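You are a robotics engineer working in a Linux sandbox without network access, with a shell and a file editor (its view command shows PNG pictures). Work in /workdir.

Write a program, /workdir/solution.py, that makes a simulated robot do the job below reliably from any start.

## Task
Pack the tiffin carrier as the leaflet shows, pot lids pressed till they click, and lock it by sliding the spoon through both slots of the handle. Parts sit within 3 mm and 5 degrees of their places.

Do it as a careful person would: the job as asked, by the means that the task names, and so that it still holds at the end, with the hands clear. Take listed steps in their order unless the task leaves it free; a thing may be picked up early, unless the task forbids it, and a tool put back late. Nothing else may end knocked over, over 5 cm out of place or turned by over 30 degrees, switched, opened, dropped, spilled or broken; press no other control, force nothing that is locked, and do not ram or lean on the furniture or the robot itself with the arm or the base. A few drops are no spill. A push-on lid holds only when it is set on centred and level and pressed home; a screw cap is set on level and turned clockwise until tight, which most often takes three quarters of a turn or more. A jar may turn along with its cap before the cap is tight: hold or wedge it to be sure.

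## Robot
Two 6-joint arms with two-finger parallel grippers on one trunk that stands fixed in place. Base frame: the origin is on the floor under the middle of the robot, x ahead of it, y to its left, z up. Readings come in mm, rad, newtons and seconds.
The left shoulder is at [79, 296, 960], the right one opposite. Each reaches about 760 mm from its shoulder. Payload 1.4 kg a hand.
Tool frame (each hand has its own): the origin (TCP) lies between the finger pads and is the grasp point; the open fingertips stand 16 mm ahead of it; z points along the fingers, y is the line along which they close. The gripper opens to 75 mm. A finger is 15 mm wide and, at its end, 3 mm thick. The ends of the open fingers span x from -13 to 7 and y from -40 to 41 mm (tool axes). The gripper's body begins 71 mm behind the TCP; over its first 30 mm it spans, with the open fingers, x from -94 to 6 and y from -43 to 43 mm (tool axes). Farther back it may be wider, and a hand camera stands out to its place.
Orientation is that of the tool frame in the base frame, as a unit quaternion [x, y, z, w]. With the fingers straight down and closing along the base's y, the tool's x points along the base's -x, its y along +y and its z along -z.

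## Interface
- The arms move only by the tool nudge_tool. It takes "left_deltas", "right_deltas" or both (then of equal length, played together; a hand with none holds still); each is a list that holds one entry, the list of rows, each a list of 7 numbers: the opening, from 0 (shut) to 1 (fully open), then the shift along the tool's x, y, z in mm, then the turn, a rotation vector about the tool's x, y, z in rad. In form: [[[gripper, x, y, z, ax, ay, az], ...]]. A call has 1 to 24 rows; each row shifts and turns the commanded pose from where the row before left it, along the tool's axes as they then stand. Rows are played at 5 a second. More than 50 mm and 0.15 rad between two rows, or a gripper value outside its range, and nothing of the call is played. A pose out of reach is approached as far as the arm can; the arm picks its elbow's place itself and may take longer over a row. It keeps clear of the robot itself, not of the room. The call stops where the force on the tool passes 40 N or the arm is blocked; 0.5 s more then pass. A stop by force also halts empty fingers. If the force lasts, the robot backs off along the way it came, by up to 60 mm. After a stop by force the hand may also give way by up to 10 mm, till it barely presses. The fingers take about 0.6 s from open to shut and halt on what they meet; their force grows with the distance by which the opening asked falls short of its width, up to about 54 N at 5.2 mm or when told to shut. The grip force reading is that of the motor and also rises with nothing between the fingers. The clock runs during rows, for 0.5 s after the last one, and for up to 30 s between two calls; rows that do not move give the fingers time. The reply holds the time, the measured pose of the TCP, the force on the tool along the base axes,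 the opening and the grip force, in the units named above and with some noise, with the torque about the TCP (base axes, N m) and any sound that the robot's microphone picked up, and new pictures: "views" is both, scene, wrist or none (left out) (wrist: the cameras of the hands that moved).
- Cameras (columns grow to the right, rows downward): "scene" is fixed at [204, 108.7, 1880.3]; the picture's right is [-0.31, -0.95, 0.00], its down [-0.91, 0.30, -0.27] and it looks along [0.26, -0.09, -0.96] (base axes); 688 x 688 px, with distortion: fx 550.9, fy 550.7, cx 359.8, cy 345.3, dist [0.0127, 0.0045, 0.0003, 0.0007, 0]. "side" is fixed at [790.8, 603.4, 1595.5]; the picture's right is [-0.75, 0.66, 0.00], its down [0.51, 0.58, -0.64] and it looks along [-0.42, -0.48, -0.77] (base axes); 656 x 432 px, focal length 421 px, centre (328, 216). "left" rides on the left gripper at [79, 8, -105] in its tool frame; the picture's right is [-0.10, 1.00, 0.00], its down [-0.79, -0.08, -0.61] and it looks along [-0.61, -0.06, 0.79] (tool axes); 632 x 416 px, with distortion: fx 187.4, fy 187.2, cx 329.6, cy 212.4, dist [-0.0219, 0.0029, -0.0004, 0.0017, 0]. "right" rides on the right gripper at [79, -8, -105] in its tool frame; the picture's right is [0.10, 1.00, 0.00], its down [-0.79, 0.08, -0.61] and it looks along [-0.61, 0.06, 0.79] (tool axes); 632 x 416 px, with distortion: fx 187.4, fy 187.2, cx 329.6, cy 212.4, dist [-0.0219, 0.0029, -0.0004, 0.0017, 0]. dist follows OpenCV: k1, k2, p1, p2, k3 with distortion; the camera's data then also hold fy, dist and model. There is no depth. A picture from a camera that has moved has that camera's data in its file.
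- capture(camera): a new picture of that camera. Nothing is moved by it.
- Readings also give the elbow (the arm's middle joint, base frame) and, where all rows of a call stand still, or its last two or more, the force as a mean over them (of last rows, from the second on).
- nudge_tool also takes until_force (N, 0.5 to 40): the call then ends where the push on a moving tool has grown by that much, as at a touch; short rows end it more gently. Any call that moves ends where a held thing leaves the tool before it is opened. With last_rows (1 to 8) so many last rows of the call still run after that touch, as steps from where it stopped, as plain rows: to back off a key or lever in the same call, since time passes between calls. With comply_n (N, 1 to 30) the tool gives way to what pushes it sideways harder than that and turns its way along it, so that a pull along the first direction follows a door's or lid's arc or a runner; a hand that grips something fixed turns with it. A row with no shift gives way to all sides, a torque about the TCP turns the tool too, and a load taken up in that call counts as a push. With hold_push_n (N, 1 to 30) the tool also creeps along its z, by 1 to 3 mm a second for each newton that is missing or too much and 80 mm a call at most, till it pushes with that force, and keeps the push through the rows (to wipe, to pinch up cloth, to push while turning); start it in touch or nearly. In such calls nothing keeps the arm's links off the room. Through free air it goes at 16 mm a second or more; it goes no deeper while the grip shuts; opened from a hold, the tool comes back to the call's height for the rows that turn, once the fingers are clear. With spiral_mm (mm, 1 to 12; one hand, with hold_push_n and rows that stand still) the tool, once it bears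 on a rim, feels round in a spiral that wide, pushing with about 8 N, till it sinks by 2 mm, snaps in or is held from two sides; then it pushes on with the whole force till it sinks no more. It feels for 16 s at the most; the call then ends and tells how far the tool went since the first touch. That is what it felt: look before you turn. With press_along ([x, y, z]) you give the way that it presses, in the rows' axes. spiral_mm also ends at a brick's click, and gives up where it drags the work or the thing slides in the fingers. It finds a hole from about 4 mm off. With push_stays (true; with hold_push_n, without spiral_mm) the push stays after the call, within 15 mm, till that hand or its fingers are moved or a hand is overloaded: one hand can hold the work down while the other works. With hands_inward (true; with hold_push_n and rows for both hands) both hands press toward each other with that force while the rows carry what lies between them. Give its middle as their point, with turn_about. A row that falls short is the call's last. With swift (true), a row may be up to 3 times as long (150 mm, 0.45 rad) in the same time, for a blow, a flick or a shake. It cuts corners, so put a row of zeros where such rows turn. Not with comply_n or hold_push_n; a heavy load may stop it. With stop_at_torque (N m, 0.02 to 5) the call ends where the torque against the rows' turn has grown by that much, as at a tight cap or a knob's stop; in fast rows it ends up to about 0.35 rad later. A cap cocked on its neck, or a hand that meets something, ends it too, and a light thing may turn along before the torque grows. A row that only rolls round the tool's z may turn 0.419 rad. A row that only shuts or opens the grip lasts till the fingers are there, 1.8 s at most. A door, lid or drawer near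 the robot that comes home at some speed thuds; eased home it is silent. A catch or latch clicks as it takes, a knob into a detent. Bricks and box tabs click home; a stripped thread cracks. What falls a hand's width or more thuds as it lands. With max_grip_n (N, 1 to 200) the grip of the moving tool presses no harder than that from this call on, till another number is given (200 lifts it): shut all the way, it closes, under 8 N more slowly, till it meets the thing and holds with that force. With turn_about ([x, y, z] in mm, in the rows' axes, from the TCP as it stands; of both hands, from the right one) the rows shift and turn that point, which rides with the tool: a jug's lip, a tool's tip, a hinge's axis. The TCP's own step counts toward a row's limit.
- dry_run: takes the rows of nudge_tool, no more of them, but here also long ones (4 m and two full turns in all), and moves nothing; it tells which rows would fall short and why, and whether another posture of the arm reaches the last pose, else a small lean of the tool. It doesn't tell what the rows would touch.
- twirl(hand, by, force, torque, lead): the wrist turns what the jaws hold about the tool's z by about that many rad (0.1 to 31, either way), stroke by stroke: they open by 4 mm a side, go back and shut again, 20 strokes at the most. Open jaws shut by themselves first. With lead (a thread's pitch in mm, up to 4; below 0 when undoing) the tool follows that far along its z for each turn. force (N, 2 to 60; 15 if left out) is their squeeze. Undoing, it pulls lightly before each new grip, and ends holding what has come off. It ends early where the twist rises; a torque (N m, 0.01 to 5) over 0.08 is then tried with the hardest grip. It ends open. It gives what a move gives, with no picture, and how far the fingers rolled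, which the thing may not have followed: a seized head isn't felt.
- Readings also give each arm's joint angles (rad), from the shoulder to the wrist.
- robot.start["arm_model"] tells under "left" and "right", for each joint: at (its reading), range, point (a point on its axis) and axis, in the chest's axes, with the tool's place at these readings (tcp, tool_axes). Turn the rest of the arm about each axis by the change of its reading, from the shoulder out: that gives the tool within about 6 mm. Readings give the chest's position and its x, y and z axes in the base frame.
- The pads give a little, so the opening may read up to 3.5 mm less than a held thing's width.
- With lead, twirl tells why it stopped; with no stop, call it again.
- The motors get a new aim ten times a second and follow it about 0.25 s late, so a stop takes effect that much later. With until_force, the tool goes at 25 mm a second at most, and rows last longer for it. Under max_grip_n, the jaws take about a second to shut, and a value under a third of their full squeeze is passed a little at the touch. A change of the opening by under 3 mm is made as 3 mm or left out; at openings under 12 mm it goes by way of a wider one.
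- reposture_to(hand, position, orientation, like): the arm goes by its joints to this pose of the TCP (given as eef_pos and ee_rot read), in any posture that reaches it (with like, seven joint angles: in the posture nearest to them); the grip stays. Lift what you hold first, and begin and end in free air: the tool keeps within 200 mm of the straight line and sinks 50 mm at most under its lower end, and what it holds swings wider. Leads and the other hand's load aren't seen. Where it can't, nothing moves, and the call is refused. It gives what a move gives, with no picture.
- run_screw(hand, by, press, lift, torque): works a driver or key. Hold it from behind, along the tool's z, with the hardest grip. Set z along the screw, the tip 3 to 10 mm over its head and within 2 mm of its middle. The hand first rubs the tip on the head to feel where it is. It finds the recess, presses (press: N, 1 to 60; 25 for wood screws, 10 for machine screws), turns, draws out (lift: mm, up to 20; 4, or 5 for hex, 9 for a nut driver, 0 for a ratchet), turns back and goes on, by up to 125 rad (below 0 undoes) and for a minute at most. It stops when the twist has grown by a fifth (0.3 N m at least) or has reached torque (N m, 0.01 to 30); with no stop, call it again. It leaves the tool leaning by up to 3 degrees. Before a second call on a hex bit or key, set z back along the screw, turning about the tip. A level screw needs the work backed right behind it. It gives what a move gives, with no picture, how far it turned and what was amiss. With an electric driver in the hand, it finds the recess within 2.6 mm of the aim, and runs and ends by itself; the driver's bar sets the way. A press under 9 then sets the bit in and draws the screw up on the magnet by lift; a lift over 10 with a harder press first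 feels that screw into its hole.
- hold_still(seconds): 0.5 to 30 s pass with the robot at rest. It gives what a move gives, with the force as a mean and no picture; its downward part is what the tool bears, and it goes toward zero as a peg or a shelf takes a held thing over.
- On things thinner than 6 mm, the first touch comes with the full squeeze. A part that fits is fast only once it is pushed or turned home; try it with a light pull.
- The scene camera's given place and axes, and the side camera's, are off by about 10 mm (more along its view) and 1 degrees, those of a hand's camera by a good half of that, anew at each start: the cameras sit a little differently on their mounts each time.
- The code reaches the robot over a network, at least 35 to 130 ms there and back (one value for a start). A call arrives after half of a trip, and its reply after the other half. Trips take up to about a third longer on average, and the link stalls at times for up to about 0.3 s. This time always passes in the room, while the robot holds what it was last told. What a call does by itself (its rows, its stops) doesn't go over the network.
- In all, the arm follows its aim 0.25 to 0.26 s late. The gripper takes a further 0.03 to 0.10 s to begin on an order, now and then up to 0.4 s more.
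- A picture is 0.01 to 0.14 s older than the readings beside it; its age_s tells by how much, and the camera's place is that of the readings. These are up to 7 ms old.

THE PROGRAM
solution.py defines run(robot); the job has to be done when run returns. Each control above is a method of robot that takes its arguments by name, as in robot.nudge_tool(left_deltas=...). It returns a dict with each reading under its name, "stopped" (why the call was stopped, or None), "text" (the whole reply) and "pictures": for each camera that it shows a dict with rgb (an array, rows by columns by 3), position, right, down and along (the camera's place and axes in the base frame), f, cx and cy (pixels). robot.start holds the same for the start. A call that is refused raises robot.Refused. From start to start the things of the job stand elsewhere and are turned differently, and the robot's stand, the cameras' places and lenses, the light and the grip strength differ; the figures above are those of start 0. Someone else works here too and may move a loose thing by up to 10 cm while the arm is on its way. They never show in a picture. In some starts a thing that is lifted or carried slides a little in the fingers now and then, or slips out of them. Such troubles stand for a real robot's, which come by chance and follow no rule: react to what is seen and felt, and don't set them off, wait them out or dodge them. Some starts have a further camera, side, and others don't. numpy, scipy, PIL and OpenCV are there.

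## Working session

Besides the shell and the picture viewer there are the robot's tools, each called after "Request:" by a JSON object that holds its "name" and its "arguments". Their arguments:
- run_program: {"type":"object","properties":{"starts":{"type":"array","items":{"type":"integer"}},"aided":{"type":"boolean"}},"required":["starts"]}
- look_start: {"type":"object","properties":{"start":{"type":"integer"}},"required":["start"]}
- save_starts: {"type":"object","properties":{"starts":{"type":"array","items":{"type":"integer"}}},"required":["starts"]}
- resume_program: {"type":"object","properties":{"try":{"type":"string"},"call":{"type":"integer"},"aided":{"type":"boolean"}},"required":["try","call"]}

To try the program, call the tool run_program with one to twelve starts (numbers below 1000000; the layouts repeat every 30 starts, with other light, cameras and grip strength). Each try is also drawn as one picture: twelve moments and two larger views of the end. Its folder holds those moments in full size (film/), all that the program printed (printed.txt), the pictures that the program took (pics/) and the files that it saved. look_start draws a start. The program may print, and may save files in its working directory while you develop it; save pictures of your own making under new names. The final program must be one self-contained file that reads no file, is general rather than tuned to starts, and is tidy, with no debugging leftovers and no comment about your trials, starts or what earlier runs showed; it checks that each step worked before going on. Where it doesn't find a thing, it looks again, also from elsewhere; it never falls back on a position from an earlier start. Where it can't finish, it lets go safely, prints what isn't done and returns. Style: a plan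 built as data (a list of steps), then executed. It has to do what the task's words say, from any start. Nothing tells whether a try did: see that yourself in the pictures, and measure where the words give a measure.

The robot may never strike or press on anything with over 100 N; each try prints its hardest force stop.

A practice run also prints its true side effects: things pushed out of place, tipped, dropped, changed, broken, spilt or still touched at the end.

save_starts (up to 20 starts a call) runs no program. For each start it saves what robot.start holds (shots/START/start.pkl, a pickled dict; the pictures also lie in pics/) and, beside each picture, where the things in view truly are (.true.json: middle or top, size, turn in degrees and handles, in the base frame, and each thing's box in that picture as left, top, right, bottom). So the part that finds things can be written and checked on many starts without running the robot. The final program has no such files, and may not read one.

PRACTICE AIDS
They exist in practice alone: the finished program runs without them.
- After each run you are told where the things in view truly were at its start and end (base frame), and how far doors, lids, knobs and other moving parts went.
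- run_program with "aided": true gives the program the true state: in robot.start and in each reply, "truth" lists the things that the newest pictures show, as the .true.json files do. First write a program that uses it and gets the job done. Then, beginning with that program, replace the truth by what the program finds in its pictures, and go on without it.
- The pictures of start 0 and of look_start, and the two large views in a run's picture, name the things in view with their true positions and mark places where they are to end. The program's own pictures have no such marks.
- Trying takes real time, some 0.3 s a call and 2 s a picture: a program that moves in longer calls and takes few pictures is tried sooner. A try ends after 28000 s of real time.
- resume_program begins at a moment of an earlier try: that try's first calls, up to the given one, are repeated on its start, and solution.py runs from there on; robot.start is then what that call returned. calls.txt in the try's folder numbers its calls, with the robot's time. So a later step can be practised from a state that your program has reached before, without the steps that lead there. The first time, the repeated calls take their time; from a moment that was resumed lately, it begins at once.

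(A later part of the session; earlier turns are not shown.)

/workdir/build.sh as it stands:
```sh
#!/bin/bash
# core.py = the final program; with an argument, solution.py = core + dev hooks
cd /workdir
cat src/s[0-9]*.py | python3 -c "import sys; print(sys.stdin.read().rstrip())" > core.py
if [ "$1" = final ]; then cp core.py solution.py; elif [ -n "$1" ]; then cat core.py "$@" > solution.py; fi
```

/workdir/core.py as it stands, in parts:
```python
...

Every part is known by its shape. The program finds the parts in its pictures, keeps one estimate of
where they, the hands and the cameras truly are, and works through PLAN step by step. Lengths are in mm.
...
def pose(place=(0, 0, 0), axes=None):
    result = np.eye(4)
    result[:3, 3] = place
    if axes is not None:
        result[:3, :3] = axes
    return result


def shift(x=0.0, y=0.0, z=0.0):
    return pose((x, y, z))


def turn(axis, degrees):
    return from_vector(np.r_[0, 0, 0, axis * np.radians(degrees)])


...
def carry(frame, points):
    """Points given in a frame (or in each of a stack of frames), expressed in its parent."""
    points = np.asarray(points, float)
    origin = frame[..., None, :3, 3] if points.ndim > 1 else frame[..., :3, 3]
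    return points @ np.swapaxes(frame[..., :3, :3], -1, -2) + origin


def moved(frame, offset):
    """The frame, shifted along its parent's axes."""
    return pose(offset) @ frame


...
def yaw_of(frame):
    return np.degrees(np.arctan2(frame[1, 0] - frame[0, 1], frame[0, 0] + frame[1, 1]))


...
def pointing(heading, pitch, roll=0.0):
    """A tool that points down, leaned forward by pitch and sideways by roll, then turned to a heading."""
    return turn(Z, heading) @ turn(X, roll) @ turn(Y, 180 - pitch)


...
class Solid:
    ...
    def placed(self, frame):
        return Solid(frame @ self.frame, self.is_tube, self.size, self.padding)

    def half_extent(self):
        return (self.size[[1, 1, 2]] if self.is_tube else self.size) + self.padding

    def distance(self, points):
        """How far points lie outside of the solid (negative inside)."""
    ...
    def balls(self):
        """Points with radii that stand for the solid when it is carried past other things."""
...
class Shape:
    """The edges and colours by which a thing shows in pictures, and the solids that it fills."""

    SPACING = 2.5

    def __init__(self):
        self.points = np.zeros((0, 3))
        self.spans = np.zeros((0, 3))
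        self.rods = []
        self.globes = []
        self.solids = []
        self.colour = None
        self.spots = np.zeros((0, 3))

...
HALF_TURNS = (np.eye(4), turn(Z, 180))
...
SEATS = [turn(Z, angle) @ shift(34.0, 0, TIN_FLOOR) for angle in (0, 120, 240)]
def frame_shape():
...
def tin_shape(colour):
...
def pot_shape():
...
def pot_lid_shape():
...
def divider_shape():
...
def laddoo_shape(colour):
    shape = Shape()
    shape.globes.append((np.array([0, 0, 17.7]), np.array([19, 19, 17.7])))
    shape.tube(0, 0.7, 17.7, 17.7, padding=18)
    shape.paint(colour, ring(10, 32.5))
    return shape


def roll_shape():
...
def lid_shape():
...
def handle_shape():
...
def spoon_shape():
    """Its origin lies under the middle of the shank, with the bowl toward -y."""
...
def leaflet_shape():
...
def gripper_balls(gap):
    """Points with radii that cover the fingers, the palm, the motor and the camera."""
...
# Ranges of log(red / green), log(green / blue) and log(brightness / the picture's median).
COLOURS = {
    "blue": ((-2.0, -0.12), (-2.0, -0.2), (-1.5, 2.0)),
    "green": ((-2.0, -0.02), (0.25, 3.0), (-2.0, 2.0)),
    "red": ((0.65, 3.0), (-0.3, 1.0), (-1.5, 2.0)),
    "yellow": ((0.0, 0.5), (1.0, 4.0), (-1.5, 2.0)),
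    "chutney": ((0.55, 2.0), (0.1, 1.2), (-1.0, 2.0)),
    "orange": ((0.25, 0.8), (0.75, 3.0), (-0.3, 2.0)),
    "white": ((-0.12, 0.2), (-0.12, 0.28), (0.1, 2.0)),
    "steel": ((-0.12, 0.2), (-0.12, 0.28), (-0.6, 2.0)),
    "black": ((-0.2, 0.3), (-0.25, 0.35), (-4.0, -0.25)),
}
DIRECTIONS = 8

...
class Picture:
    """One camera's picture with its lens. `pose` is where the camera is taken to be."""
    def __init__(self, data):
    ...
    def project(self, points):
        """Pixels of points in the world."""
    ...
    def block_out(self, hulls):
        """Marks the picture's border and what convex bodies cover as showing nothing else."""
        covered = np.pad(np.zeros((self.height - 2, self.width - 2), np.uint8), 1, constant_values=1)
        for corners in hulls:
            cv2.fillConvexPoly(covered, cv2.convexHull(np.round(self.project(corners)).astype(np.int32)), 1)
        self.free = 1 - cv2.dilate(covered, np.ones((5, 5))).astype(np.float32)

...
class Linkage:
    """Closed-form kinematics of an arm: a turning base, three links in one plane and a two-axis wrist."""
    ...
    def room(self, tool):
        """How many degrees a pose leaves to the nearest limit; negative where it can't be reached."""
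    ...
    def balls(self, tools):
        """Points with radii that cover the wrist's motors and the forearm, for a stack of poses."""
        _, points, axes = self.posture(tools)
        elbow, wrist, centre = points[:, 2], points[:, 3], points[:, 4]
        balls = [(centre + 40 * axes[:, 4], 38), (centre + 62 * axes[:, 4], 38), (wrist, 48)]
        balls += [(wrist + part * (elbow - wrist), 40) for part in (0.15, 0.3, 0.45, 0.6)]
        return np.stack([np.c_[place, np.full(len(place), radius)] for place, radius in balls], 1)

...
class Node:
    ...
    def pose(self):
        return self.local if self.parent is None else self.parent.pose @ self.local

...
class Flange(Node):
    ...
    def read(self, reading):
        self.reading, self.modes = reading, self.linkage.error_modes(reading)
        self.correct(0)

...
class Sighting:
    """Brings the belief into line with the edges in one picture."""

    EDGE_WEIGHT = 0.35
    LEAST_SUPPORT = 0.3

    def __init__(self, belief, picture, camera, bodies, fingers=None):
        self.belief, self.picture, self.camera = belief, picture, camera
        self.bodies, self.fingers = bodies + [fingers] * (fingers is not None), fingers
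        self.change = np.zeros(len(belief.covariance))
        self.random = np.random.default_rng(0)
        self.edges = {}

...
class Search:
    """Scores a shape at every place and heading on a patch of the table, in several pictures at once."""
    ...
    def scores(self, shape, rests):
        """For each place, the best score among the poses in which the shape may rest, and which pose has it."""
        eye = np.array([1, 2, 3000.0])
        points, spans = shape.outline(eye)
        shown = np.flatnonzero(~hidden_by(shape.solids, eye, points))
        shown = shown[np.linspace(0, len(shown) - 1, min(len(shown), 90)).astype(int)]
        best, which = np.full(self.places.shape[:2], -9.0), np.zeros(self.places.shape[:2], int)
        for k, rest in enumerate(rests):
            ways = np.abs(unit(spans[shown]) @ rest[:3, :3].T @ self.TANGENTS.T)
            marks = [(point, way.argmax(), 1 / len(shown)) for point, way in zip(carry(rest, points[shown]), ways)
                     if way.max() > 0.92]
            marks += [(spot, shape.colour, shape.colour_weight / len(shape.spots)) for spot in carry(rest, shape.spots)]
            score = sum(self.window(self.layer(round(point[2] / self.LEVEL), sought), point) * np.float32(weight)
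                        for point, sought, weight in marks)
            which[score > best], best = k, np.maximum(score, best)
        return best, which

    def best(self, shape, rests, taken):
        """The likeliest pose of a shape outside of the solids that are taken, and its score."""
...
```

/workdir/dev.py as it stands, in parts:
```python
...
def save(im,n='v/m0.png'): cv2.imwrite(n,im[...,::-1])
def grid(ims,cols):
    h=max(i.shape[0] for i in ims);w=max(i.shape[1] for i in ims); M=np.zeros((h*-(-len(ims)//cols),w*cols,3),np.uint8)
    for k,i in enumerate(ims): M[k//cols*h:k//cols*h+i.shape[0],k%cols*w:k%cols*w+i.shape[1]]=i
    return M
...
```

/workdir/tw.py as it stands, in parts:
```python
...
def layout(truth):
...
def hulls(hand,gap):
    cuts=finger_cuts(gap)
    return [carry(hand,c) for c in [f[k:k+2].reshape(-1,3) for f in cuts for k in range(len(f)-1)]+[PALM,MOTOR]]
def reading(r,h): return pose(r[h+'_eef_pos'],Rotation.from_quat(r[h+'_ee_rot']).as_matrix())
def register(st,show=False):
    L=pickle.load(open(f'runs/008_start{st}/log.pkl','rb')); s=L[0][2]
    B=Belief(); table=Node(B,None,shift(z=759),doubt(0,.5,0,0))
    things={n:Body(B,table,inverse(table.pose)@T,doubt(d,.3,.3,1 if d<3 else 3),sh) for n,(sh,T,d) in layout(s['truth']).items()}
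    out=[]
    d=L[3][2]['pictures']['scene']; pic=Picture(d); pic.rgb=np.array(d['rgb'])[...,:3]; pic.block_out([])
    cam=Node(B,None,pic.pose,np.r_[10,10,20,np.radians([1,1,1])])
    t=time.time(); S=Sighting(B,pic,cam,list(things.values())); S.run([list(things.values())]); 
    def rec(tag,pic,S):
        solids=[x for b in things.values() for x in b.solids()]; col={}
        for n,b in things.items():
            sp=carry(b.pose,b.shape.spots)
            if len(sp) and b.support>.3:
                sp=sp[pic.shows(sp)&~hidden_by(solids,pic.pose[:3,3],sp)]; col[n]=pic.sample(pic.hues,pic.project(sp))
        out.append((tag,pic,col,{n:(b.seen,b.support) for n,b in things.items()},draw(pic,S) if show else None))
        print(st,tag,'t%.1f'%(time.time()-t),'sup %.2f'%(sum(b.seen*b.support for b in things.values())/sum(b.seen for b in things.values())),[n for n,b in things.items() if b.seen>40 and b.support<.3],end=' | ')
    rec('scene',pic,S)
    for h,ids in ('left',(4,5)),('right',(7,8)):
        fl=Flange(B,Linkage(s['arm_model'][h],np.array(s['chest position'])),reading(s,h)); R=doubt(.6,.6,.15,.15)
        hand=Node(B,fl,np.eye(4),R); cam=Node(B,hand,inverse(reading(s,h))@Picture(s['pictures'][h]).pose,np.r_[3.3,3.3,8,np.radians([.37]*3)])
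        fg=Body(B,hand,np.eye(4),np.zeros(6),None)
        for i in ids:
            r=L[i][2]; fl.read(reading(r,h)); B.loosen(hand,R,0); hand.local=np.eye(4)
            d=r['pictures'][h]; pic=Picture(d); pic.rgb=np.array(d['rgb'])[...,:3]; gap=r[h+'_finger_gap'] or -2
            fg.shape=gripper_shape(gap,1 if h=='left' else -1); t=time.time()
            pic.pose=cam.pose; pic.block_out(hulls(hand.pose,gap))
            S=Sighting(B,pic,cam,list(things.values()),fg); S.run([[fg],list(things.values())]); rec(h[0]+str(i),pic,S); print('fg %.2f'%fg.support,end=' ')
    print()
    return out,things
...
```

```bash
cd /workdir && export OMP_NUM_THREADS=1; python3 - <<'EOF'
import re
p='src/s3_pictures.py'; s=open(p).read()
a=s.index('COLOURS = {'); b=s.index('DIRECTIONS = 8')
s=s[:a]+'''COLOURS = {
    "blue": ((-2.0, -0.08), (-2.0, -0.04), (-1.0, 2.0)),
    "green": ((-2.0, 0.05), (0.2, 3.0), (-2.0, 0.5)),
    "red": ((0.45, 3.0), (-0.3, 0.65), (-1.5, 0.5)),
    "yellow": ((0.0, 0.5), (0.8, 4.0), (-1.5, 2.0)),
    "chutney": ((0.42, 1.0), (0.12, 0.7), (0.05, 2.0)),
    "orange": ((-0.08, 0.5), (0.33, 1.4), (0.15, 2.0)),
    "white": ((-0.14, 0.17), (-0.12, 0.22), (0.1, 2.0)),
    "steel": ((-0.14, 0.17), (-0.12, 0.22), (-0.6, 2.0)),
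    "black": ((-0.15, 0.24), (-0.15, 0.26), (-4.0, 0.2)),
}
'''+s[b:]
open(p,'w').write(s)
p='src/s1_geometry.py'; s=open(p).read()
s=s.replace('''    def __init__(self):
        self.points = np.zeros((0, 3))''','''    def __init__(self, radius=0.0):
        self.radius = radius
        self.points = np.zeros((0, 3))''').replace('''    """The edges and colours by which a thing shows in pictures, and the solids that it fills."""''','''    """The edges and colours by which a thing shows in pictures, and the solids that it fills.

    No other thing on the table can come within `radius` of its origin.
    """''')
open(p,'w').write(s)
p='src/s2_parts.py'; s=open(p).read()
for n,r in dict(frame=60,tin=60,pot=18,pot_lid=20,divider=30,laddoo=16,roll=9,lid=50,handle=15,spoon=10).items():
    s=re.sub(r'(def %s_shape\(.*\):\n(?:    """.*\n)?    shape = Shape\()\)'%n,r'\g<1>%d)'%r,s)
open(p,'w').write(s)
p='src/s6_search.py'; s=open(p).read()
s=s.replace('shape.colour_weight','0.3')
open(p,'w').write(s)
p='src/s5_belief.py'; s=open(p).read()
s=s.replace('LEAST_SUPPORT = 0.3','LEAST_SUPPORT = 0.22')
open(p,'w').write(s)
EOF
./build.sh; cat > ts.py <<'EOF'
from core import *
import pickle,time,re,sys
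from tw import layout
np.set_printoptions(precision=2,suppress=True,linewidth=170)
R=pickle.load(open('reg.pkl','rb'))
def yaws(step,span=180,base=np.eye(4)): return [turn(Z,a)@base for a in np.arange(-span/2,span/2,step)]
E=[np.eye(4)]
K={'leaflet':(leaflet_shape(),yaws(2,40),1),'cap':(pot_lid_shape(),E,3),'pot':(pot_shape(),E,3),'white':(laddoo_shape('white'),E,2),'orange':(laddoo_shape('orange'),E,2),'roll':(roll_shape(),yaws(10),3),
 'handle':(handle_shape(),yaws(6),1),'spoon':(spoon_shape(),yaws(3,360,shift(z=15.7)),1),'divider':(divider_shape(),yaws(5,90),1),'lid':(lid_shape(),E+yaws(30,360,shift(z=21)@turn(X,21)),1),
 'red':(tin_shape('red'),yaws(6,360),1),'green':(tin_shape('green'),yaws(6),1),'yellow':(tin_shape('yellow'),yaws(6),1),'frame':(frame_shape(),yaws(4),1)}
for st in map(int,sys.argv[2:]):
    L=pickle.load(open(f'runs/008_start{st}/log.pkl','rb')); out,th=R[st]; pics=[]
    for (tag,P,_,_),i,c in zip(out,(3,4,5,7,8),('scene','left','left','right','right')):
        if tag[-1] in sys.argv[1]:
            pic=Picture(L[i][2]['pictures'][c])
            if c!='scene':
                from tw import hulls,reading
                pic.block_out(hulls(reading(L[i][2],c),L[i][2][c+'_finger_gap']))
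            else: pic.block_out([])
            pic.pose=P; pics.append(pic)
    t=time.time(); S=Search(pics,(220,-620),(760,620),759); print(st,end=' ')
    for n,(sh,rests,cnt) in K.items():
        true=[T for k,T in th.items() if re.sub(r'\d','',k)==n]
        S.best(sh,rests,[]); sc,_=S.layers[sh]
        if not true: print(n,'? %.2f'%sc.max(),end=' '); continue
        d=np.min([np.linalg.norm((S.places-T[:3,3])[...,:2],axis=-1) for T in true],0)
        good=min(sc[np.linalg.norm((S.places-T[:3,3])[...,:2],axis=-1)<6].max() for T in true)
        bad=np.where(d>25,sc,-9); i=np.unravel_index(bad.argmax(),bad.shape); near=min(th,key=lambda k:np.linalg.norm((th[k][:3,3]-S.places[i])[:2]))
        print(n[:3],'%.0f/%.0f'%(100*good,100*bad.max())+('!'+near+'%.0f'%np.linalg.norm((th[near][:3,3]-S.places[i])[:2]) if bad.max()>good*.85 else ''),end=' ')
    print('t%.1f'%(time.time()-t))
EOF
python3 ts.py e 0 1 3 4 5 8 13 16 18 22 25 29
```

```text
0 lea 60/56!leaflet39 cap 104/62 pot 84/82!white17 whi 107/99!red36 ora 109/86 rol 75/70!leaflet162 han 61/41 spo 79/57 div 74/54 lid ? 0.86 red 64/42 gre 58/57!yellow2 yel 57/55!red2 fra 76/57 t4.5
1 lea 58/53!leaflet30 cap 100/63 pot 91/74 whi 99/100!red35 ora 107/77 rol 69/58 han 60/46 spo 71/53 div 64/48 lid 67/57!green29 red 61/44 gre 57/56!red1 yel 49/56!red1 fra 69/58 t4.1
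3 lea 63/57!leaflet54 cap 94/50 pot 105/73 whi 94/90!pot14 ora 107/92!pot14 rol 74/82!frame92 han 61/55!red106 spo 82/60 div 65/47 lid ? 1.01 red 62/45 gre 59/60!red1 yel 62/60!red1 fra 67/56 t4.2
4 lea 61/58!leaflet34 cap 103/52 pot 108/69 whi 91/84!pot26 ora 102/85 rol 66/75!orange1182 han 59/48 spo 82/59 div 65/54 lid 97/75 red 60/45 gre 67/58!red2 yel 63/58!red2 fra 70/59 t4.1
5 lea 62/57!leaflet33 cap 96/50 pot 82/71!orange09 whi 106/88 ora 108/82 rol 77/60 han 51/51!roll2178 spo 67/61!orange1174 div 61/51 lid 108/71 red 45/41!green0 gre 63/46 yel 46/55!green0 fra 73/70!lid1 t4.2
8 lea 59/54!leaflet29 cap 97/56 pot 90/80!white19 whi 107/78 ora 104/84 rol 60/61!leaflet167 han 65/49 spo 84/61 div 71/53 lid 69/50 red 48/42!green1 gre 53/52!red1 yel 51/53!green1 fra 76/56 t4.4
13 lea 57/54!leaflet34 cap 102/52 pot 92/80!white18 whi 111/88 ora 96/83!pot02 rol 68/62!leaflet82 han 57/42 spo 78/56 div 61/50 lid ? 0.89 red 67/43 gre 58/61!red1 yel 59/61!red1 fra 58/53!leaflet106 t3.8
16 lea 57/53!leaflet27 cap 90/52 pot 80/59 whi 88/64 ora 85/61 rol 70/63!leaflet125 han 52/50!yellow4 spo 68/51 div 53/48!white154 lid 89/72 red 48/33 gre 52/42 yel 42/46!green1 fra 64/55!leaflet140 t3.9
18 lea 60/55!leaflet27 cap 105/49 pot 74/74!white14 whi 111/84 ora 104/88 rol 78/72!leaflet135 han 54/44 spo 67/59!orange1199 div 61/49 lid ? 0.95 red 53/44 gre 61/55!yellow2 yel 58/61!green2 fra 70/53 t3.7
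22 lea 49/44!leaflet37 cap 91/60 pot 83/72!orange04 whi 106/83 ora 107/82 rol 69/65!leaflet154 han 51/54!roll2239 spo 71/56 div 55/51!pot238 lid 94/77 red 49/39 gre 55/48!red1 yel 46/51!green1 fra 73/65!lid2 t3.7
25 lea 60/56!leaflet42 cap 87/53 pot 92/68 whi 83/87!red35 ora 89/78!pot010 rol 69/77!divider87 han 60/50 spo 71/56 div 58/46 lid 69/58 red 53/43 gre 48/56!yellow1 yel 56/52!red1 fra 85/57 t3.8
29 lea 56/52!leaflet52 cap 84/42 pot 88/61 whi 87/77!pot25 ora 88/79!pot25 rol 58/56!red70 han 58/45 spo 72/58 div 57/45 lid 72/57 red 55/35 gre 51/49!red2 yel 45/49!red2 fra 64/54!lid1 t3.9
```

```bash
cd /workdir && export OMP_NUM_THREADS=1; cat > fs.py <<'EOF'
from core import *
import pickle,sys,time
from tw import layout
np.set_printoptions(precision=1,suppress=True,linewidth=170)
s=pickle.load(open('shots/0/start.pkl','rb'))
LK={h:Linkage(s['arm_model'][h],np.array(s['chest position'])+[8,0,0]) for h in('left','right')}
def clearance(balls,solids,cap=20):
    flat=balls.reshape(-1,4).astype(np.float32); least=np.minimum(flat[:,2]-flat[:,3]-759+6,cap)
    x,y,z,r=np.ascontiguousarray(flat.T)
    for solid in solids:
        c=solid.frame[:3,3]; half=np.abs(solid.frame[:3,:3])@solid.half_extent()+cap
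        near=np.flatnonzero(np.abs(y-np.float32(c[1]))-r<half[1])
        near=near[(np.abs(x[near]-c[0])-r[near]<half[0])&(np.abs(z[near]-c[2])-r[near]<half[2])]
        if len(near): least[near]=np.minimum(least[near],solid.distance(flat[near,:3])-r[near])
    return least.reshape(balls.shape[:-1]).min(-1)
def evaluate(h,paths,gap,solids):
    # paths (N,K,4,4)
    N,K=paths.shape[:2]; room=LK[h].room(paths).min(1); cl=np.full(N,-99.); ok=np.flatnonzero(room>-3)
    if len(ok):
        T=paths[ok].reshape(-1,4,4); G=gripper_balls(gap)
        B=np.concatenate([np.concatenate([carry(T,G[:,:3]),np.broadcast_to(G[:,3:],(len(T),len(G),1))],-1),LK[h].balls(T)],1)
        cl[ok]=clearance(B,solids).reshape(len(ok),K).min(1)
    return room,cl
ROUND=np.array([turn(Z,a) for a in range(-105,106,15)]); HALF=np.array(HALF_TURNS); QUARTER=np.array([turn(Z,a) for a in(0,90,180,270)]); ONE=np.eye(4)[None]
def G(items): return [i[0] for i in items],np.array([i[1] for i in items])
tinG=G([((phi,sg,p),turn(Z,phi)@shift(64.2,0,44)@pointing(sg*90,p)) for phi in range(0,360,10) for sg in(1,-1) for p in (0,10,20,30,40,50)])
potG=G([((z,p),shift(z=z)@pointing(0,p)) for z in(30,35) for p in range(-10,61,10)])
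capG=G([((z,p),shift(z=z)@pointing(0,p)) for z in(14,) for p in range(-10,61,10)])
ladG=G([((r,p),shift(z=22)@pointing(0,p,r)) for r in(-24,-12,0,12,24) for p in range(0,61,10)])
divG=G([((x,p),turn(Z,45)@shift(x,0,30)@pointing(0,p)) for x in(-40,-25,25,40) for p in range(0,61,10)])
rollG=G([((y,r,p),shift(0,y,15)@pointing(90,p,r)) for y in(-15,0,15) for r in range(-45,46,15) for p in range(-15,46,15)]+[(('end',r,p),shift(0,0,15)@pointing(0,p)) for r in(0,) for p in range(0,0,15)])
lidG=G([((p,),shift(z=22)@pointing(0,p)) for p in range(0,71,10)])
hanG=G([((y,r,p),shift(0,y,70.3)@pointing(90,p,r)) for y in(0,) for r in range(-60,61,15) for p in range(-15,61,15)]+[(('sl',y,z,p),shift(0,y,z)@pointing(0,p)) for y in(-68.8,68.8) for z in(36,) for p in range(0,76,15)])
spG=G([((y,sg,p),shift(0,y,10)@pointing(sg*90,p)) for y in(-52,) for sg in(1,-1) for p in range(-15,76,15)]+[(('bowl',hd,p,r),shift(0,-88,10)@pointing(hd,p)) for hd in(0,) for p in range(0,76,15) for r in (0,)])
def steps():
    S=[('red',shift(z=3),tinG,ONE,25,14,[(0,0,0),(0,0,90),(0,0,172),(-60,0,172)])]
    S+=[(f'pot{k}',shift(z=3)@pose(SEATS[k][:3,3]),potG,ROUND,52,46,[(0,0,0),(0,0,30),(0,0,60)]) for k in range(3)]
    S+=[(f'cap{k}',shift(z=3+27)@pose(SEATS[k][:3,3]),capG,ROUND,57,50,[(0,0,0),(0,0,35)]) for k in range(3)]
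    S+=[('green',shift(z=53),tinG,HALF,25,14,[(0,0,0),(0,0,60),(0,0,122),(-60,0,122)]),('divider',shift(z=56),divG,QUARTER,20,12,[(0,0,0),(0,0,30),(0,0,60)])]
    S+=[(n,shift(x,y,56),ladG,ROUND,50,43,[(0,0,0),(0,0,30),(0,0,60)]) for n,x,y in(('orange0',0,35),('orange1',0,-35),('white0',35,0),('white1',-35,0))]
    S+=[('yellow',shift(z=103),tinG,HALF,25,14,[(0,0,0),(0,0,72),(-60,0,72)])]
    S+=[(f'roll{k}',shift(x,0,106),rollG,HALF,33,27,[(0,0,0),(0,0,30),(0,0,60)]) for k,x in enumerate((34,0,-34))]
    S+=[('lid',shift(z=153),lidG,ROUND,45,40,[(0,0,0),(0,0,12),(-60,0,12)]),('handle',shift(z=170),hanG,HALF,35,30,[(0,0,0),(0,0,46)])]
    S+=[('spoon',shift(0,-30,181),spG,ONE,22,16,[(0,0,0),(0,-80,0),(0,-165,0)])]
    return S
def study(H,d=(0,0,0),only=None,arms=('left','right')):
    th=layout([{'name':'carrier handle','centre':[*H,0.]},{'name':'carrier lid','centre':[H[0]+126,H[1]+190,0],'tilt':0}]); P={n:v[1] for n,v in th.items()}
    P['frame']=moved(P['frame'],(d[0],d[1],0))@turn(Z,d[2])
    for n,tg,(names,gr),sym,g0,g1,path in steps():
        goal=P['frame']@tg
        if not only or any(n.startswith(o) for o in only):
            solids=[x.placed(P[k]) for k in th if k!=n for x in th[k][0].solids]; txt=f'{n:8}'
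            for h in arms:
                def both(base,offs,gap):
                    T=base@sym[:,None]@gr[None]; paths=np.stack([pose(o)@T for o in offs],2).reshape(-1,len(offs),4,4)
                    r,c=evaluate(h,paths,gap,solids); return r.reshape(len(sym),-1),c.reshape(len(sym),-1)
                r0,c0=both(P[n],[(0,0,0),(0,0,60)],g0); r1,c1=both(goal,[P['frame'][:3,:3]@o for o in path],g1)
                m0=np.minimum(r0,c0); m1=np.minimum(r1,c1); m=np.minimum(m0.max(0),m1.max(0))+.01*(m0.max(0)+m1.max(0)); g=m.argmax(); a,b=m0[:,g].argmax(),m1[:,g].argmax()
                txt+=f' | {h[0]} {m[g]:5.1f}'
                if m[g]>-5: txt+=f' {names[g]} pick y{yaw_of(sym[a]):.0f} r{r0[a,g]:.0f} c{c0[a,g]:.0f} put y{yaw_of(sym[b]):.0f} r{r1[b,g]:.0f} c{c1[b,g]:.0f}'
                else: txt+=f' pick {m0.max():.0f} put {m1.max():.0f}'
            print(txt,flush=True)
        P[n]=goal
if __name__=='__main__':
    a=list(map(float,sys.argv[1:6])); t=time.time(); study(a[:2],a[2:],sys.argv[6:]); print('t',time.time()-t)
EOF
python3 fs.py 410 -50 0 0 0 > v/f1.txt & python3 fs.py 460 50 0 0 0 > v/f2.txt; wait; cat v/f1.txt v/f2.txt
```

```text
red      | l   5.6 (190, 1, 40) pick y0 r26 c20 put y0 r12 c5 | r -13.5 pick 1 put 16
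pot0     | l  -1.3 (35, 40) pick y-60 r22 c20 put y-30 r14 c-2 | r  -0.9 (35, 30) pick y-60 r35 c20 put y15 r18 c-1
pot1     | l  -7.6 pick 8 put -6 | r  -2.5 (35, 40) pick y-45 r42 c20 put y75 r37 c-3
pot2     | l -12.6 pick -12 put -3 | r   3.4 (35, 10) pick y-105 r26 c20 put y75 r5 c3
cap0     | l  -3.3 (14, 40) pick y-60 r5 c2 put y-30 r16 c-3 | r   1.8 (14, 30) pick y-60 r40 c2 put y0 r17 c2
cap1     | l -28.8 pick -28 put -5 | r  -3.0 (14, 0) pick y-105 r17 c3 put y-75 r0 c-3
cap2     | l -100.0 pick -99 put -3 | r   1.9 (14, 10) pick y-105 r24 c2 put y75 r8 c4
green    | l  20.4 (20, 1, 50) pick y180 r27 c20 put y180 r33 c20 | r -99.8 pick -99 put 20
divider  | l -23.5 pick -23 put 6 | r   6.5 (25, 50) pick y0 r44 c13 put y0 r53 c6
orange0  | l -100.0 pick -99 put -4 | r  -4.3 (24, 20) pick y-105 r18 c0 put y-45 r32 c-4
orange1  | l -100.0 pick -99 put -4 | r  -4.3 (-24, 20) pick y-15 r7 c0 put y45 r29 c-4
white0   | l -100.0 pick -99 put -4 | r  -4.2 (-12, 50) pick y-90 r16 c5 put y30 r56 c-4
white1   | l -100.0 pick -99 put -5 | r  -4.2 (0, 20) pick y-15 r9 c10 put y0 r17 c-4
yellow   | l  20.4 (20, 1, 50) pick y180 r28 c20 put y180 r33 c20 | r  20.4 (140, -1, 50) pick y0 r65 c20 put y0 r58 c20
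roll0    | l -100.0 pick -99 put -3 | r  -3.0 (0, -15, 30) pick y180 r39 c-1 put y0 r9 c-3
roll1    | l -100.0 pick -99 put -3 | r  -1.9 (0, 0, 45) pick y180 r32 c4 put y0 r10 c-2
roll2    | l -100.1 pick -99 put -7 | r  -3.9 (15, 15, 45) pick y180 r35 c-0 put y0 r-1 c-4
lid      | l  10.7 (40,) pick y-90 r27 c10 put y-30 r13 c11 | r   4.9 (50,) pick y15 r11 c5 put y0 r47 c14
handle   | l  20.4 (0, 30, 60) pick y180 r45 c20 put y180 r32 c20 | r  20.4 (0, -60, 0) pick y0 r30 c20 put y0 r40 c20
spoon    | l -99.8 pick 15 put -99 | r  15.1 ('bowl', 0, 45, 0) pick y0 r23 c15 put y0 r63 c19
t 1.553232192993164
red      | l   4.5 (200, 1, 40) pick y0 r23 c20 put y0 r16 c4 | r -99.9 pick -99 put 7
pot0     | l  -1.3 (35, 40) pick y-60 r47 c20 put y-30 r17 c-2 | r -10.5 pick 20 put -10
pot1     | l  -7.6 pick 20 put -6 | r  -3.3 (35, 40) pick y-45 r38 c20 put y60 r2 c-3
pot2     | l  -4.7 (35, 50) pick y-60 r12 c18 put y-60 r42 c-5 | r  -7.6 pick 20 put -6
cap0     | l  -1.8 (14, 30) pick y-60 r4 c2 put y-15 r-2 c-1 | r  -9.9 pick 3 put -10
cap1     | l -10.3 pick 0 put -5 | r  -3.9 (14, 40) pick y-60 r35 c2 put y60 r4 c-4
cap2     | l -28.8 pick -28 put -3 | r -10.3 pick 3 put -5
green    | l  11.1 (20, 1, 50) pick y180 r11 c20 put y180 r32 c20 | r -99.9 pick -99 put 15
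divider  | l -12.6 pick -12 put 6 | r   6.5 (25, 50) pick y0 r43 c13 put y0 r10 c6
orange0  | l -100.0 pick -99 put -4 | r  -5.3 pick 11 put -5
orange1  | l -100.0 pick -99 put -4 | r  -5.3 pick 10 put -5
white0   | l -100.0 pick -99 put -4 | r  -4.2 (-12, 50) pick y-75 r5 c5 put y30 r9 c-4
white1   | l -100.0 pick -99 put -4 | r  -5.2 pick 10 put -5
yellow   | l  20.4 (20, 1, 50) pick y180 r29 c20 put y180 r32 c20 | r  16.7 (150, -1, 50) pick y0 r18 c20 put y0 r16 c20
roll0    | l -10.1 pick -3 put -3 | r  -6.1 pick 4 put -6
roll1    | l -100.0 pick -99 put -3 | r  -6.7 pick 4 put -7
roll2    | l -100.1 pick -99 put -7 | r  -6.9 pick 4 put -7
lid      | l  10.7 (40,) pick y-75 r17 c10 put y0 r12 c11 | r -99.8 pick -99 put 18
handle   | l  20.4 (0, 30, 60) pick y180 r30 c20 put y180 r23 c20 | r  20.4 (0, -60, 30) pick y0 r43 c20 put y0 r35 c20
spoon    | l -99.8 pick 15 put -99 | r  15.1 ('bowl', 0, 45, 0) pick y0 r45 c15 put y0 r25 c19
t 1.1613438129425049
```

```bash
cd /workdir && export OMP_NUM_THREADS=1; python3 - <<'EOF'
s=open('fs.py').read()
a=s.index('potG='); b=s.index('lidG=')
s=s[:a]+'''TIP=shift(1,0,-10)
ROUND=np.array([turn(Z,a) for a in range(-120,121,10)])
potG=G([((z,p),shift(z=z)@pointing(0,p)@TIP) for z in(29,) for p in range(-10,61,5)])
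capG=G([((z,p),shift(z=z)@pointing(0,p)@TIP) for z in(8,) for p in range(-10,61,5)])
ladG=G([((r,p),shift(z=17.7)@pointing(0,p,r)@TIP) for r in range(-30,31,10) for p in range(0,61,10)])
divG=G([((x,p),turn(Z,45)@shift(x,0,30)@pointing(0,p)) for x in(-40,-25,25,40) for p in range(0,61,10)])
rollG=G([((y,r,p),shift(0,y,10.3)@pointing(90,p,r)@TIP) for y in(-20,-10,0,10,20) for r in range(-40,41,10) for p in range(-10,51,10)])
'''+s[b:]
s=s.replace('ROUND,52,46','ROUND,52,44').replace('ROUND,57,50','ROUND,57,49').replace('ROUND,50,43','ROUND,50,42').replace('HALF,33,27','HALF,33,25')
s=s.replace("arms=('left','right')","arms=('right',)")
open('fs.py','w').write(s)
EOF
(for a in "410 -50 0 0 0" "460 50 -35 -25 0"; do echo $a; python3 fs.py $a pot cap ora whi roll; done) > v/f1.txt & (for a in "360 -50 0 0 0" "460 -100 -40 0 0"; do echo $a; python3 fs.py $a pot cap ora whi roll; done) > v/f2.txt; wait; paste v/f1.txt v/f2.txt | column -t -s $'\t'
```

```text
bash: column: command not found
```

```bash
cd /workdir && cat v/f1.txt v/f2.txt
```

```text
410 -50 0 0 0
pot0     | r   6.4 (29, 25) pick y-70 r26 c20 put y0 r7 c6
pot1     | r   1.9 (29, 35) pick y-80 r21 c20 put y80 r27 c2
pot2     | r   2.2 (29, 10) pick y-110 r20 c20 put y80 r5 c2
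cap0     | r   4.3 (8, 25) pick y-60 r41 c4 put y0 r9 c5
cap1     | r   0.5 (8, 35) pick y-60 r43 c4 put y80 r30 c0
cap2     | r   2.4 (8, 10) pick y-120 r8 c5 put y80 r8 c2
orange0  | r  -3.4 (20, 20) pick y-110 r11 c6 put y-40 r25 c-3
orange1  | r  -3.4 (-20, 20) pick y-10 r14 c6 put y40 r25 c-3
white0   | r  -3.6 (-10, 30) pick y-90 r11 c9 put y40 r18 c-4
white1   | r  -3.1 (0, 20) pick y-10 r10 c14 put y0 r18 c-3
roll0    | r  -2.0 (10, -20, 40) pick y180 r33 c0 put y0 r27 c-2
roll1    | r  -0.5 (-20, -10, 10) pick y180 r30 c5 put y0 r0 c-1
roll2    | r  -2.5 (20, 10, 40) pick y180 r39 c3 put y0 r1 c-2
t 1.7277929782867432
460 50 -35 -25 0
pot0     | r  -1.1 (29, 35) pick y-50 r31 c20 put y30 r8 c-1
pot1     | r   1.9 (29, 35) pick y-60 r30 c20 put y80 r5 c2
pot2     | r  -5.7 pick 20 put -6
cap0     | r  -0.6 (8, 30) pick y-20 r54 c4 put y30 r-1 c0
cap1     | r   0.5 (8, 35) pick y-60 r35 c4 put y80 r7 c0
cap2     | r  -4.9 (8, 50) pick y-90 r-1 c-4 put y-20 r33 c-5
orange0  | r  -3.4 (20, 20) pick y-100 r9 c6 put y-40 r-1 c-3
orange1  | r  -3.4 (-20, 20) pick y30 r11 c6 put y40 r-2 c-3
white0   | r  -3.8 (0, 40) pick y-80 r17 c13 put y0 r3 c-4
white1   | r  -4.3 (30, 30) pick y-100 r14 c2 put y-70 r0 c-4
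roll0    | r  -2.0 (10, -20, 40) pick y180 r15 c0 put y0 r8 c-2
roll1    | r  -2.2 (10, -20, 30) pick y0 r12 c1 put y0 r11 c-2
roll2    | r  -5.0 pick 9 put -5
t 1.2279651165008545
360 -50 0 0 0
pot0     | r   6.4 (29, 25) pick y-70 r21 c20 put y0 r27 c6
pot1     | r   3.9 (29, 5) pick y-100 r21 c20 put y-80 r6 c4
pot2     | r   3.9 (29, 5) pick y-110 r26 c20 put y80 r20 c4
cap0     | r   4.6 (8, 20) pick y-60 r41 c5 put y0 r20 c5
cap1     | r   3.9 (8, 5) pick y-110 r10 c6 put y-80 r6 c4
cap2     | r   3.9 (8, 5) pick y-120 r12 c6 put y80 r23 c4
orange0  | r  -3.4 (20, 20) pick y-110 r12 c6 put y-40 r43 c-3
orange1  | r  -3.4 (-20, 20) pick y-40 r13 c6 put y40 r43 c-3
white0   | r  -3.6 (-10, 30) pick y-100 r16 c9 put y40 r39 c-4
white1   | r  -3.1 (0, 20) pick y-90 r17 c14 put y0 r36 c-3
roll0    | r  -0.5 (-20, -10, 10) pick y180 r40 c5 put y0 r6 c-1
roll1    | r  -0.1 (-20, 0, 20) pick y180 r49 c7 put y0 r11 c-0
roll2    | r  -1.4 (-10, 10, 20) pick y180 r49 c4 put y0 r0 c-1
t 2.0226447582244873
460 -100 -40 0 0
pot0     | r   5.9 (29, 25) pick y-80 r26 c20 put y0 r13 c6
pot1     | r   1.9 (29, 35) pick y-80 r34 c20 put y80 r30 c2
pot2     | r   3.9 (29, 5) pick y-110 r29 c20 put y80 r5 c4
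cap0     | r   4.6 (8, 20) pick y-100 r10 c5 put y0 r5 c5
cap1     | r   3.9 (8, 5) pick y-120 r6 c6 put y-80 r4 c4
cap2     | r   3.9 (8, 5) pick y-120 r15 c6 put y80 r8 c4
orange0  | r  -3.4 (20, 20) pick y-110 r17 c6 put y-40 r33 c-3
orange1  | r  -3.4 (-20, 20) pick y20 r8 c6 put y40 r32 c-3
white0   | r  -3.6 (-10, 30) pick y-60 r9 c9 put y40 r24 c-4
white1   | r  -4.3 (-30, 30) pick y-10 r10 c2 put y70 r68 c-4
roll0    | r  -2.0 (10, -20, 40) pick y180 r32 c0 put y0 r28 c-2
roll1    | r  -0.5 (-20, -10, 10) pick y180 r21 c5 put y0 r6 c-1
roll2    | r  -2.5 (20, 10, 40) pick y180 r41 c3 put y0 r1 c-2
t 1.7973461151123047
```

```bash
cd /workdir && export OMP_NUM_THREADS=1; cat > fs2.py <<'EOF'
from fs import *
import fs
def putstudy(F,yaw,only,drop):
    th=layout([{'name':'carrier handle','centre':[F[0]-124,F[1],0.]}]); P={'frame':pose((*F,759))@turn(Z,yaw)}; out=[]
    for n,tg,(names,gr),sym,g0,g1,path in steps():
        goal=P['frame']@tg
        if n in only:
            solids=[x.placed(P[k]) for k in P for x in th[k][0].solids]; r2=[]
            for h in 'left','right':
                T=moved(goal,(0,0,drop.get(n[:3],0)))@sym[:,None]@gr[None]; paths=np.stack([pose(P['frame'][:3,:3]@o)@T for o in path],2).reshape(-1,len(path),4,4)
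                r,c=evaluate(h,paths,g1,solids); r2.append(np.where(r>2,c,-9).max())
            out.append('%s %2.0f/%2.0f'%(n[:1]+n[-1],*r2))
        if n in th: P[n]=goal
    print(F,yaw,' | '.join(out),flush=True)
for F in eval(sys.argv[1]):
    for yaw in eval(sys.argv[2]): putstudy(F,yaw,('cap0','cap1','cap2','orange0','orange1','white0','white1','roll0','roll1','roll2'),{'ora':10,'whi':10,'rol':10})
EOF
python3 fs2.py "[(584,50),(584,0),(584,-50),(584,-100),(534,100)]" "[-20,0,20]" > v/f1.txt & python3 fs2.py "[(544,50),(544,0),(544,-50),(534,-100),(494,100)]" "[-20,0,20]" > v/f2.txt; wait; cat v/f1.txt v/f2.txt
```

```text
(584, 50) -20 c0  5/ 5 | c1 -3/ 0 | c2 -1/-4 | o0 -3/-4 | o1 -3/-6 | w0 -3/-3 | w1 -4/-4 | r0  4/ 0 | r1  0/ 3 | r2 -4/-4
(584, 50) 0 c0  5/ 5 | c1 -4/-2 | c2  0/-4 | o0 -3/-4 | o1 -3/-4 | w0 -3/-3 | w1 -3/-4 | r0  4/ 0 | r1  4/ 0 | r2 -4/-4
(584, 50) 20 c0  5/ 5 | c1 -4/-4 | c2  0/-4 | o0 -4/-4 | o1 -3/-4 | w0 -3/-3 | w1 -3/-4 | r0  4/ 0 | r1  4/ 0 | r2 -1/-4
(584, 0) -20 c0  5/ 5 | c1 -4/ 0 | c2 -2/-4 | o0 -4/-3 | o1 -3/-4 | w0 -3/-3 | w1 -4/-4 | r0  0/ 4 | r1  0/ 4 | r2 -4/-1
(584, 0) 0 c0  5/ 5 | c1 -4/-0 | c2 -0/-4 | o0 -4/-3 | o1 -3/-4 | w0 -3/-3 | w1 -4/-4 | r0  4/ 4 | r1  4/ 4 | r2 -4/-4
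(584, 0) 20 c0  5/ 5 | c1 -4/-2 | c2  0/-4 | o0 -4/-3 | o1 -3/-4 | w0 -3/-3 | w1 -4/-4 | r0  4/ 0 | r1  4/ 0 | r2 -1/-4
(584, -50) -20 c0  5/ 5 | c1 -4/ 0 | c2 -4/-4 | o0 -4/-3 | o1 -4/-4 | w0 -3/-3 | w1 -4/-3 | r0  0/ 4 | r1  0/ 4 | r2 -4/-1
(584, -50) 0 c0  5/ 5 | c1 -4/ 0 | c2 -2/-4 | o0 -4/-3 | o1 -4/-3 | w0 -3/-3 | w1 -4/-3 | r0  0/ 4 | r1  0/ 4 | r2 -4/-4
(584, -50) 20 c0  5/ 5 | c1 -4/-1 | c2  0/-3 | o0 -6/-3 | o1 -4/-3 | w0 -3/-3 | w1 -4/-4 | r0  0/ 4 | r1  3/ 0 | r2 -4/-4
(584, -100) -20 c0  5/ 5 | c1 -4/ 0 | c2 -4/-2 | o0 -4/-3 | o1 -4/-3 | w0 -4/-2 | w1 -4/-3 | r0 -9/ 4 | r1 -9/ 4 | r2 -4/-1
(584, -100) 0 c0  4/ 5 | c1 -4/ 0 | c2 -3/-4 | o0 -6/-3 | o1 -4/-3 | w0 -4/-3 | w1 -4/-1 | r0  0/ 4 | r1 -8/ 4 | r2 -4/-4
(584, -100) 20 c0 -5/ 5 | c1 -4/-2 | c2 -2/-2 | o0 -6/-3 | o1 -4/-3 | w0 -4/-3 | w1 -4/-1 | r0 -3/ 4 | r1 -6/ 4 | r2 -4/-4
(534, 100) -20 c0  5/ 5 | c1  4/ 0 | c2  4/-4 | o0 -3/-4 | o1 -3/-6 | w0 -2/-3 | w1 -1/-4 | r0  4/ 1 | r1  4/ 4 | r2 -4/-1
(534, 100) 0 c0  5/ 5 | c1  4/-0 | c2  4/-4 | o0 -3/-4 | o1 -3/-4 | w0 -2/-3 | w1 -1/-4 | r0  4/ 1 | r1  4/ 4 | r2  3/-4
(534, 100) 20 c0  5/ 5 | c1  3/-2 | c2  0/-4 | o0 -3/-3 | o1 -3/-4 | w0 -2/-3 | w1 -1/-4 | r0  4/ 0 | r1  4/ 0 | r2  4/-4
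(544, 50) -20 c0  5/ 5 | c1 -3/ 0 | c2 -1/-4 | o0 -3/-3 | o1 -3/-4 | w0 -3/-3 | w1 -1/-4 | r0  4/ 4 | r1  4/ 4 | r2 -4/-1
(544, 50) 0 c0  5/ 5 | c1  2/ 0 | c2  0/-4 | o0 -3/-3 | o1 -3/-4 | w0 -2/-3 | w1 -1/-4 | r0  4/ 4 | r1  4/ 4 | r2 -1/-4
(544, 50) 20 c0  5/ 5 | c1  2/-2 | c2  0/-4 | o0 -3/-3 | o1 -3/-4 | w0 -2/-3 | w1 -1/-4 | r0  4/ 4 | r1  4/ 0 | r2  4/-4
(544, 0) -20 c0  5/ 5 | c1 -4/ 0 | c2  0/-2 | o0 -3/-3 | o1 -3/-4 | w0 -3/-3 | w1 -1/-3 | r0  4/ 4 | r1  4/ 4 | r2 -4/ 3
(544, 0) 0 c0  5/ 5 | c1 -4/ 0 | c2  0/-4 | o0 -3/-3 | o1 -3/-3 | w0 -3/-3 | w1 -3/-3 | r0  4/ 4 | r1  4/ 4 | r2 -2/-2
(544, 0) 20 c0  5/ 5 | c1 -2/ 0 | c2  0/-4 | o0 -4/-3 | o1 -3/-3 | w0 -3/-3 | w1 -3/-1 | r0  4/ 4 | r1  4/ 4 | r2  3/-4
(544, -50) -20 c0  5/ 5 | c1 -4/ 0 | c2 -2/ 2 | o0 -4/-3 | o1 -3/-3 | w0 -3/-2 | w1 -4/-1 | r0  4/ 4 | r1  0/ 4 | r2 -4/ 4
(544, -50) 0 c0  5/ 5 | c1 -4/ 0 | c2  0/ 2 | o0 -4/-3 | o1 -3/-3 | w0 -3/-2 | w1 -4/-1 | r0  4/ 4 | r1  4/ 4 | r2 -4/-1
(544, -50) 20 c0  5/ 5 | c1 -4/-1 | c2  0/-3 | o0 -4/-3 | o1 -3/-3 | w0 -3/-3 | w1 -4/-1 | r0  4/ 4 | r1  4/ 4 | r2 -1/-4
(534, -100) -20 c0  5/ 5 | c1 -4/ 0 | c2 -2/ 3 | o0 -4/-3 | o1 -3/-3 | w0 -3/-2 | w1 -4/-1 | r0  0/ 4 | r1  0/ 4 | r2 -4/ 4
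(534, -100) 0 c0  5/ 5 | c1 -4/ 4 | c2 -0/ 4 | o0 -4/-3 | o1 -4/-3 | w0 -3/-2 | w1 -4/-1 | r0  1/ 4 | r1  4/ 4 | r2 -4/ 3
(534, -100) 20 c0  5/ 5 | c1 -4/ 4 | c2  0/ 4 | o0 -6/-3 | o1 -4/-3 | w0 -3/-2 | w1 -4/-1 | r0  1/ 4 | r1  4/ 4 | r2 -1/-4
(494, 100) -20 c0  5/ 5 | c1  4/ 0 | c2  4/-4 | o0 -3/-3 | o1 -3/-4 | w0 -2/-3 | w1 -1/-4 | r0  4/ 4 | r1  4/ 4 | r2  0/ 2
(494, 100) 0 c0  5/ 5 | c1  4/ 0 | c2  4/-4 | o0 -3/-3 | o1 -3/-4 | w0 -2/-3 | w1 -1/-4 | r0  4/ 4 | r1  4/ 4 | r2  3/-1
(494, 100) 20 c0  5/ 5 | c1  2/-1 | c2  3/-4 | o0 -3/-3 | o1 -3/-4 | w0 -2/-3 | w1 -1/-4 | r0  4/ 4 | r1  5/ 4 | r2  4/-4
```

```bash
cd /workdir && cat > t.py <<'EOF'
import pickle,numpy as np
from scipy.spatial.transform import Rotation as R
L=pickle.load(open('runs/009_start2/log.pkl','rb'))
for i,e in enumerate(L):
    r=e[2]
    if r.get('pictures') and 'left_eef_pos' in r or r.get('pictures'): print(i,e[0],e[1],list(r['pictures']),np.round(e[3]['left'][0]),np.round(R.from_matrix(e[3]['left'][1]).as_euler('xyz',True)),np.round(e[3]['right'][0]),np.round(R.from_matrix(e[3]['right'][1]).as_euler('xyz',True)))
EOF
python3 t.py; cat mont.py
```

```text
0 start None ['scene', 'right', 'left', 'side'] [ 266.   60. 1006.] [-180.    0.  180.] [ 286. -171. 1027.] [ 180.    0. -180.]
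3 bg left ['left'] [ 300.   40. 1060.] [180.  70. 105.] [ 250. -400. 1010.] [180.   0. 160.]
5 tt-75 None ['left'] [ 300.   40. 1060.] [180.  70. 105.] [ 299. -107. 1000.] [-180.    0.  105.]
7 tt-45 None ['left'] [ 300.   40. 1060.] [180.  70. 105.] [ 279. -119. 1000.] [180.   0. 135.]
9 tt-15 None ['left'] [ 300.   40. 1060.] [180.  70. 105.] [ 267. -139. 1000.] [180.   0. 165.]
11 tt15 None ['left'] [ 300.   40. 1060.] [180.  70. 105.] [ 267. -161. 1000.] [-180.    0. -165.]
13 tt45 None ['left'] [ 300.   40. 1060.] [180.  70. 105.] [ 279. -181. 1000.] [-180.    0. -135.]
15 tt75 None ['left'] [ 300.   40. 1060.] [180.  70. 105.] [ 299. -193. 1000.] [ 180.    0. -105.]
17 tt105 None ['left'] [ 300.   40. 1060.] [180.  70. 105.] [ 321. -193. 1000.] [180.   0. -75.]
19 tt135 None ['left'] [ 300.   40. 1060.] [180.  70. 105.] [ 341. -181. 1000.] [180.   0. -45.]
21 tt135 None ['left'] [ 300.   40. 1060.] [180.  70. 105.] [ 341. -181. 1000.] [180.   0. -45.]
23 tt105 None ['left'] [ 300.   40. 1060.] [180.  70. 105.] [ 321. -193. 1000.] [180.   0. -75.]
25 tt75 None ['left'] [ 300.   40. 1060.] [180.  70. 105.] [ 299. -193. 1000.] [ 180.    0. -105.]
27 tt45 None ['left'] [ 300.   40. 1060.] [180.  70. 105.] [ 279. -181. 1000.] [-180.    0. -135.]
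29 tt15 None ['left'] [ 300.   40. 1060.] [180.  70. 105.] [ 267. -161. 1000.] [-180.    0. -165.]
31 tt-15 None ['left'] [ 300.   40. 1060.] [180.  70. 105.] [ 267. -139. 1000.] [180.   0. 165.]
33 tt-45 None ['left'] [ 300.   40. 1060.] [180.  70. 105.] [ 279. -119. 1000.] [180.   0. 135.]
35 tt-75 None ['left'] [ 300.   40. 1060.] [180.  70. 105.] [ 299. -107. 1000.] [-180.    0.  105.]
37 bg2 left ['left'] [ 300.  -20. 1090.] [180.  62. 105.] [ 250. -400. 1010.] [180.   0. 160.]
import sys,pickle
from PIL import Image,ImageDraw
# mont.py run i,j,k  [cols] [scale]
run=sys.argv[1]; L=pickle.load(open(f'runs/{run}/log.pkl','rb'))
ids=sys.argv[2].split(','); cols=int(sys.argv[3]) if len(sys.argv)>3 else 2; sc=float(sys.argv[4]) if len(sys.argv)>4 else 1.5
ims=[]
for i in ids:
    i,_,c=i.partition(':'); P=L[int(i)][2]['pictures']; c=c or [k for k in P if k in('left','right')][0]
    im=Image.fromarray(P[c]['rgb']); im=im.resize((int(im.width*sc),int(im.height*sc)),Image.BICUBIC); ImageDraw.Draw(im).text((5,5),i,fill='cyan'); ims.append(im)
w=max(i.width for i in ims);h=max(i.height for i in ims)
M=Image.new('RGB',(w*cols,h*((len(ims)+cols-1)//cols)))
for k,im in enumerate(ims): M.paste(im,((k%cols)*w,(k//cols)*h))
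M.save(sys.argv[5] if len(sys.argv)>5 else 'v/m0.png')
```

```bash
cd /workdir && cat > t.py <<'EOF'
from core import *
import pickle
from dev import grid,save
from tw import reading
L=pickle.load(open('runs/009_start2/log.pkl','rb')); ims=[]
for i in 5,7,9,11,13,15,17,19:
    r=L[i][2]; d=r['pictures']['left']; pic=Picture(d); T=reading(r,'right') if 'right_eef_pos' in r else pose(*L[i][3]['right'])
    u,v=pic.project(carry(T,[-30,0,-25])[None])[0].astype(int); rgb=np.array(d['rgb'])[...,:3]
    c=np.pad(rgb,((100,100),(100,100),(0,0)))[v+100-62:v+100+62,u+100-75:u+100+75][::-1,::-1]
    c=(255*(c/255.)**0.5).astype(np.uint8)
    ims.append(cv2.resize(c,None,fx=3,fy=3,interpolation=cv2.INTER_CUBIC))
save(grid(ims,4))
EOF
python3 t.py
```

```text
(no output)
```

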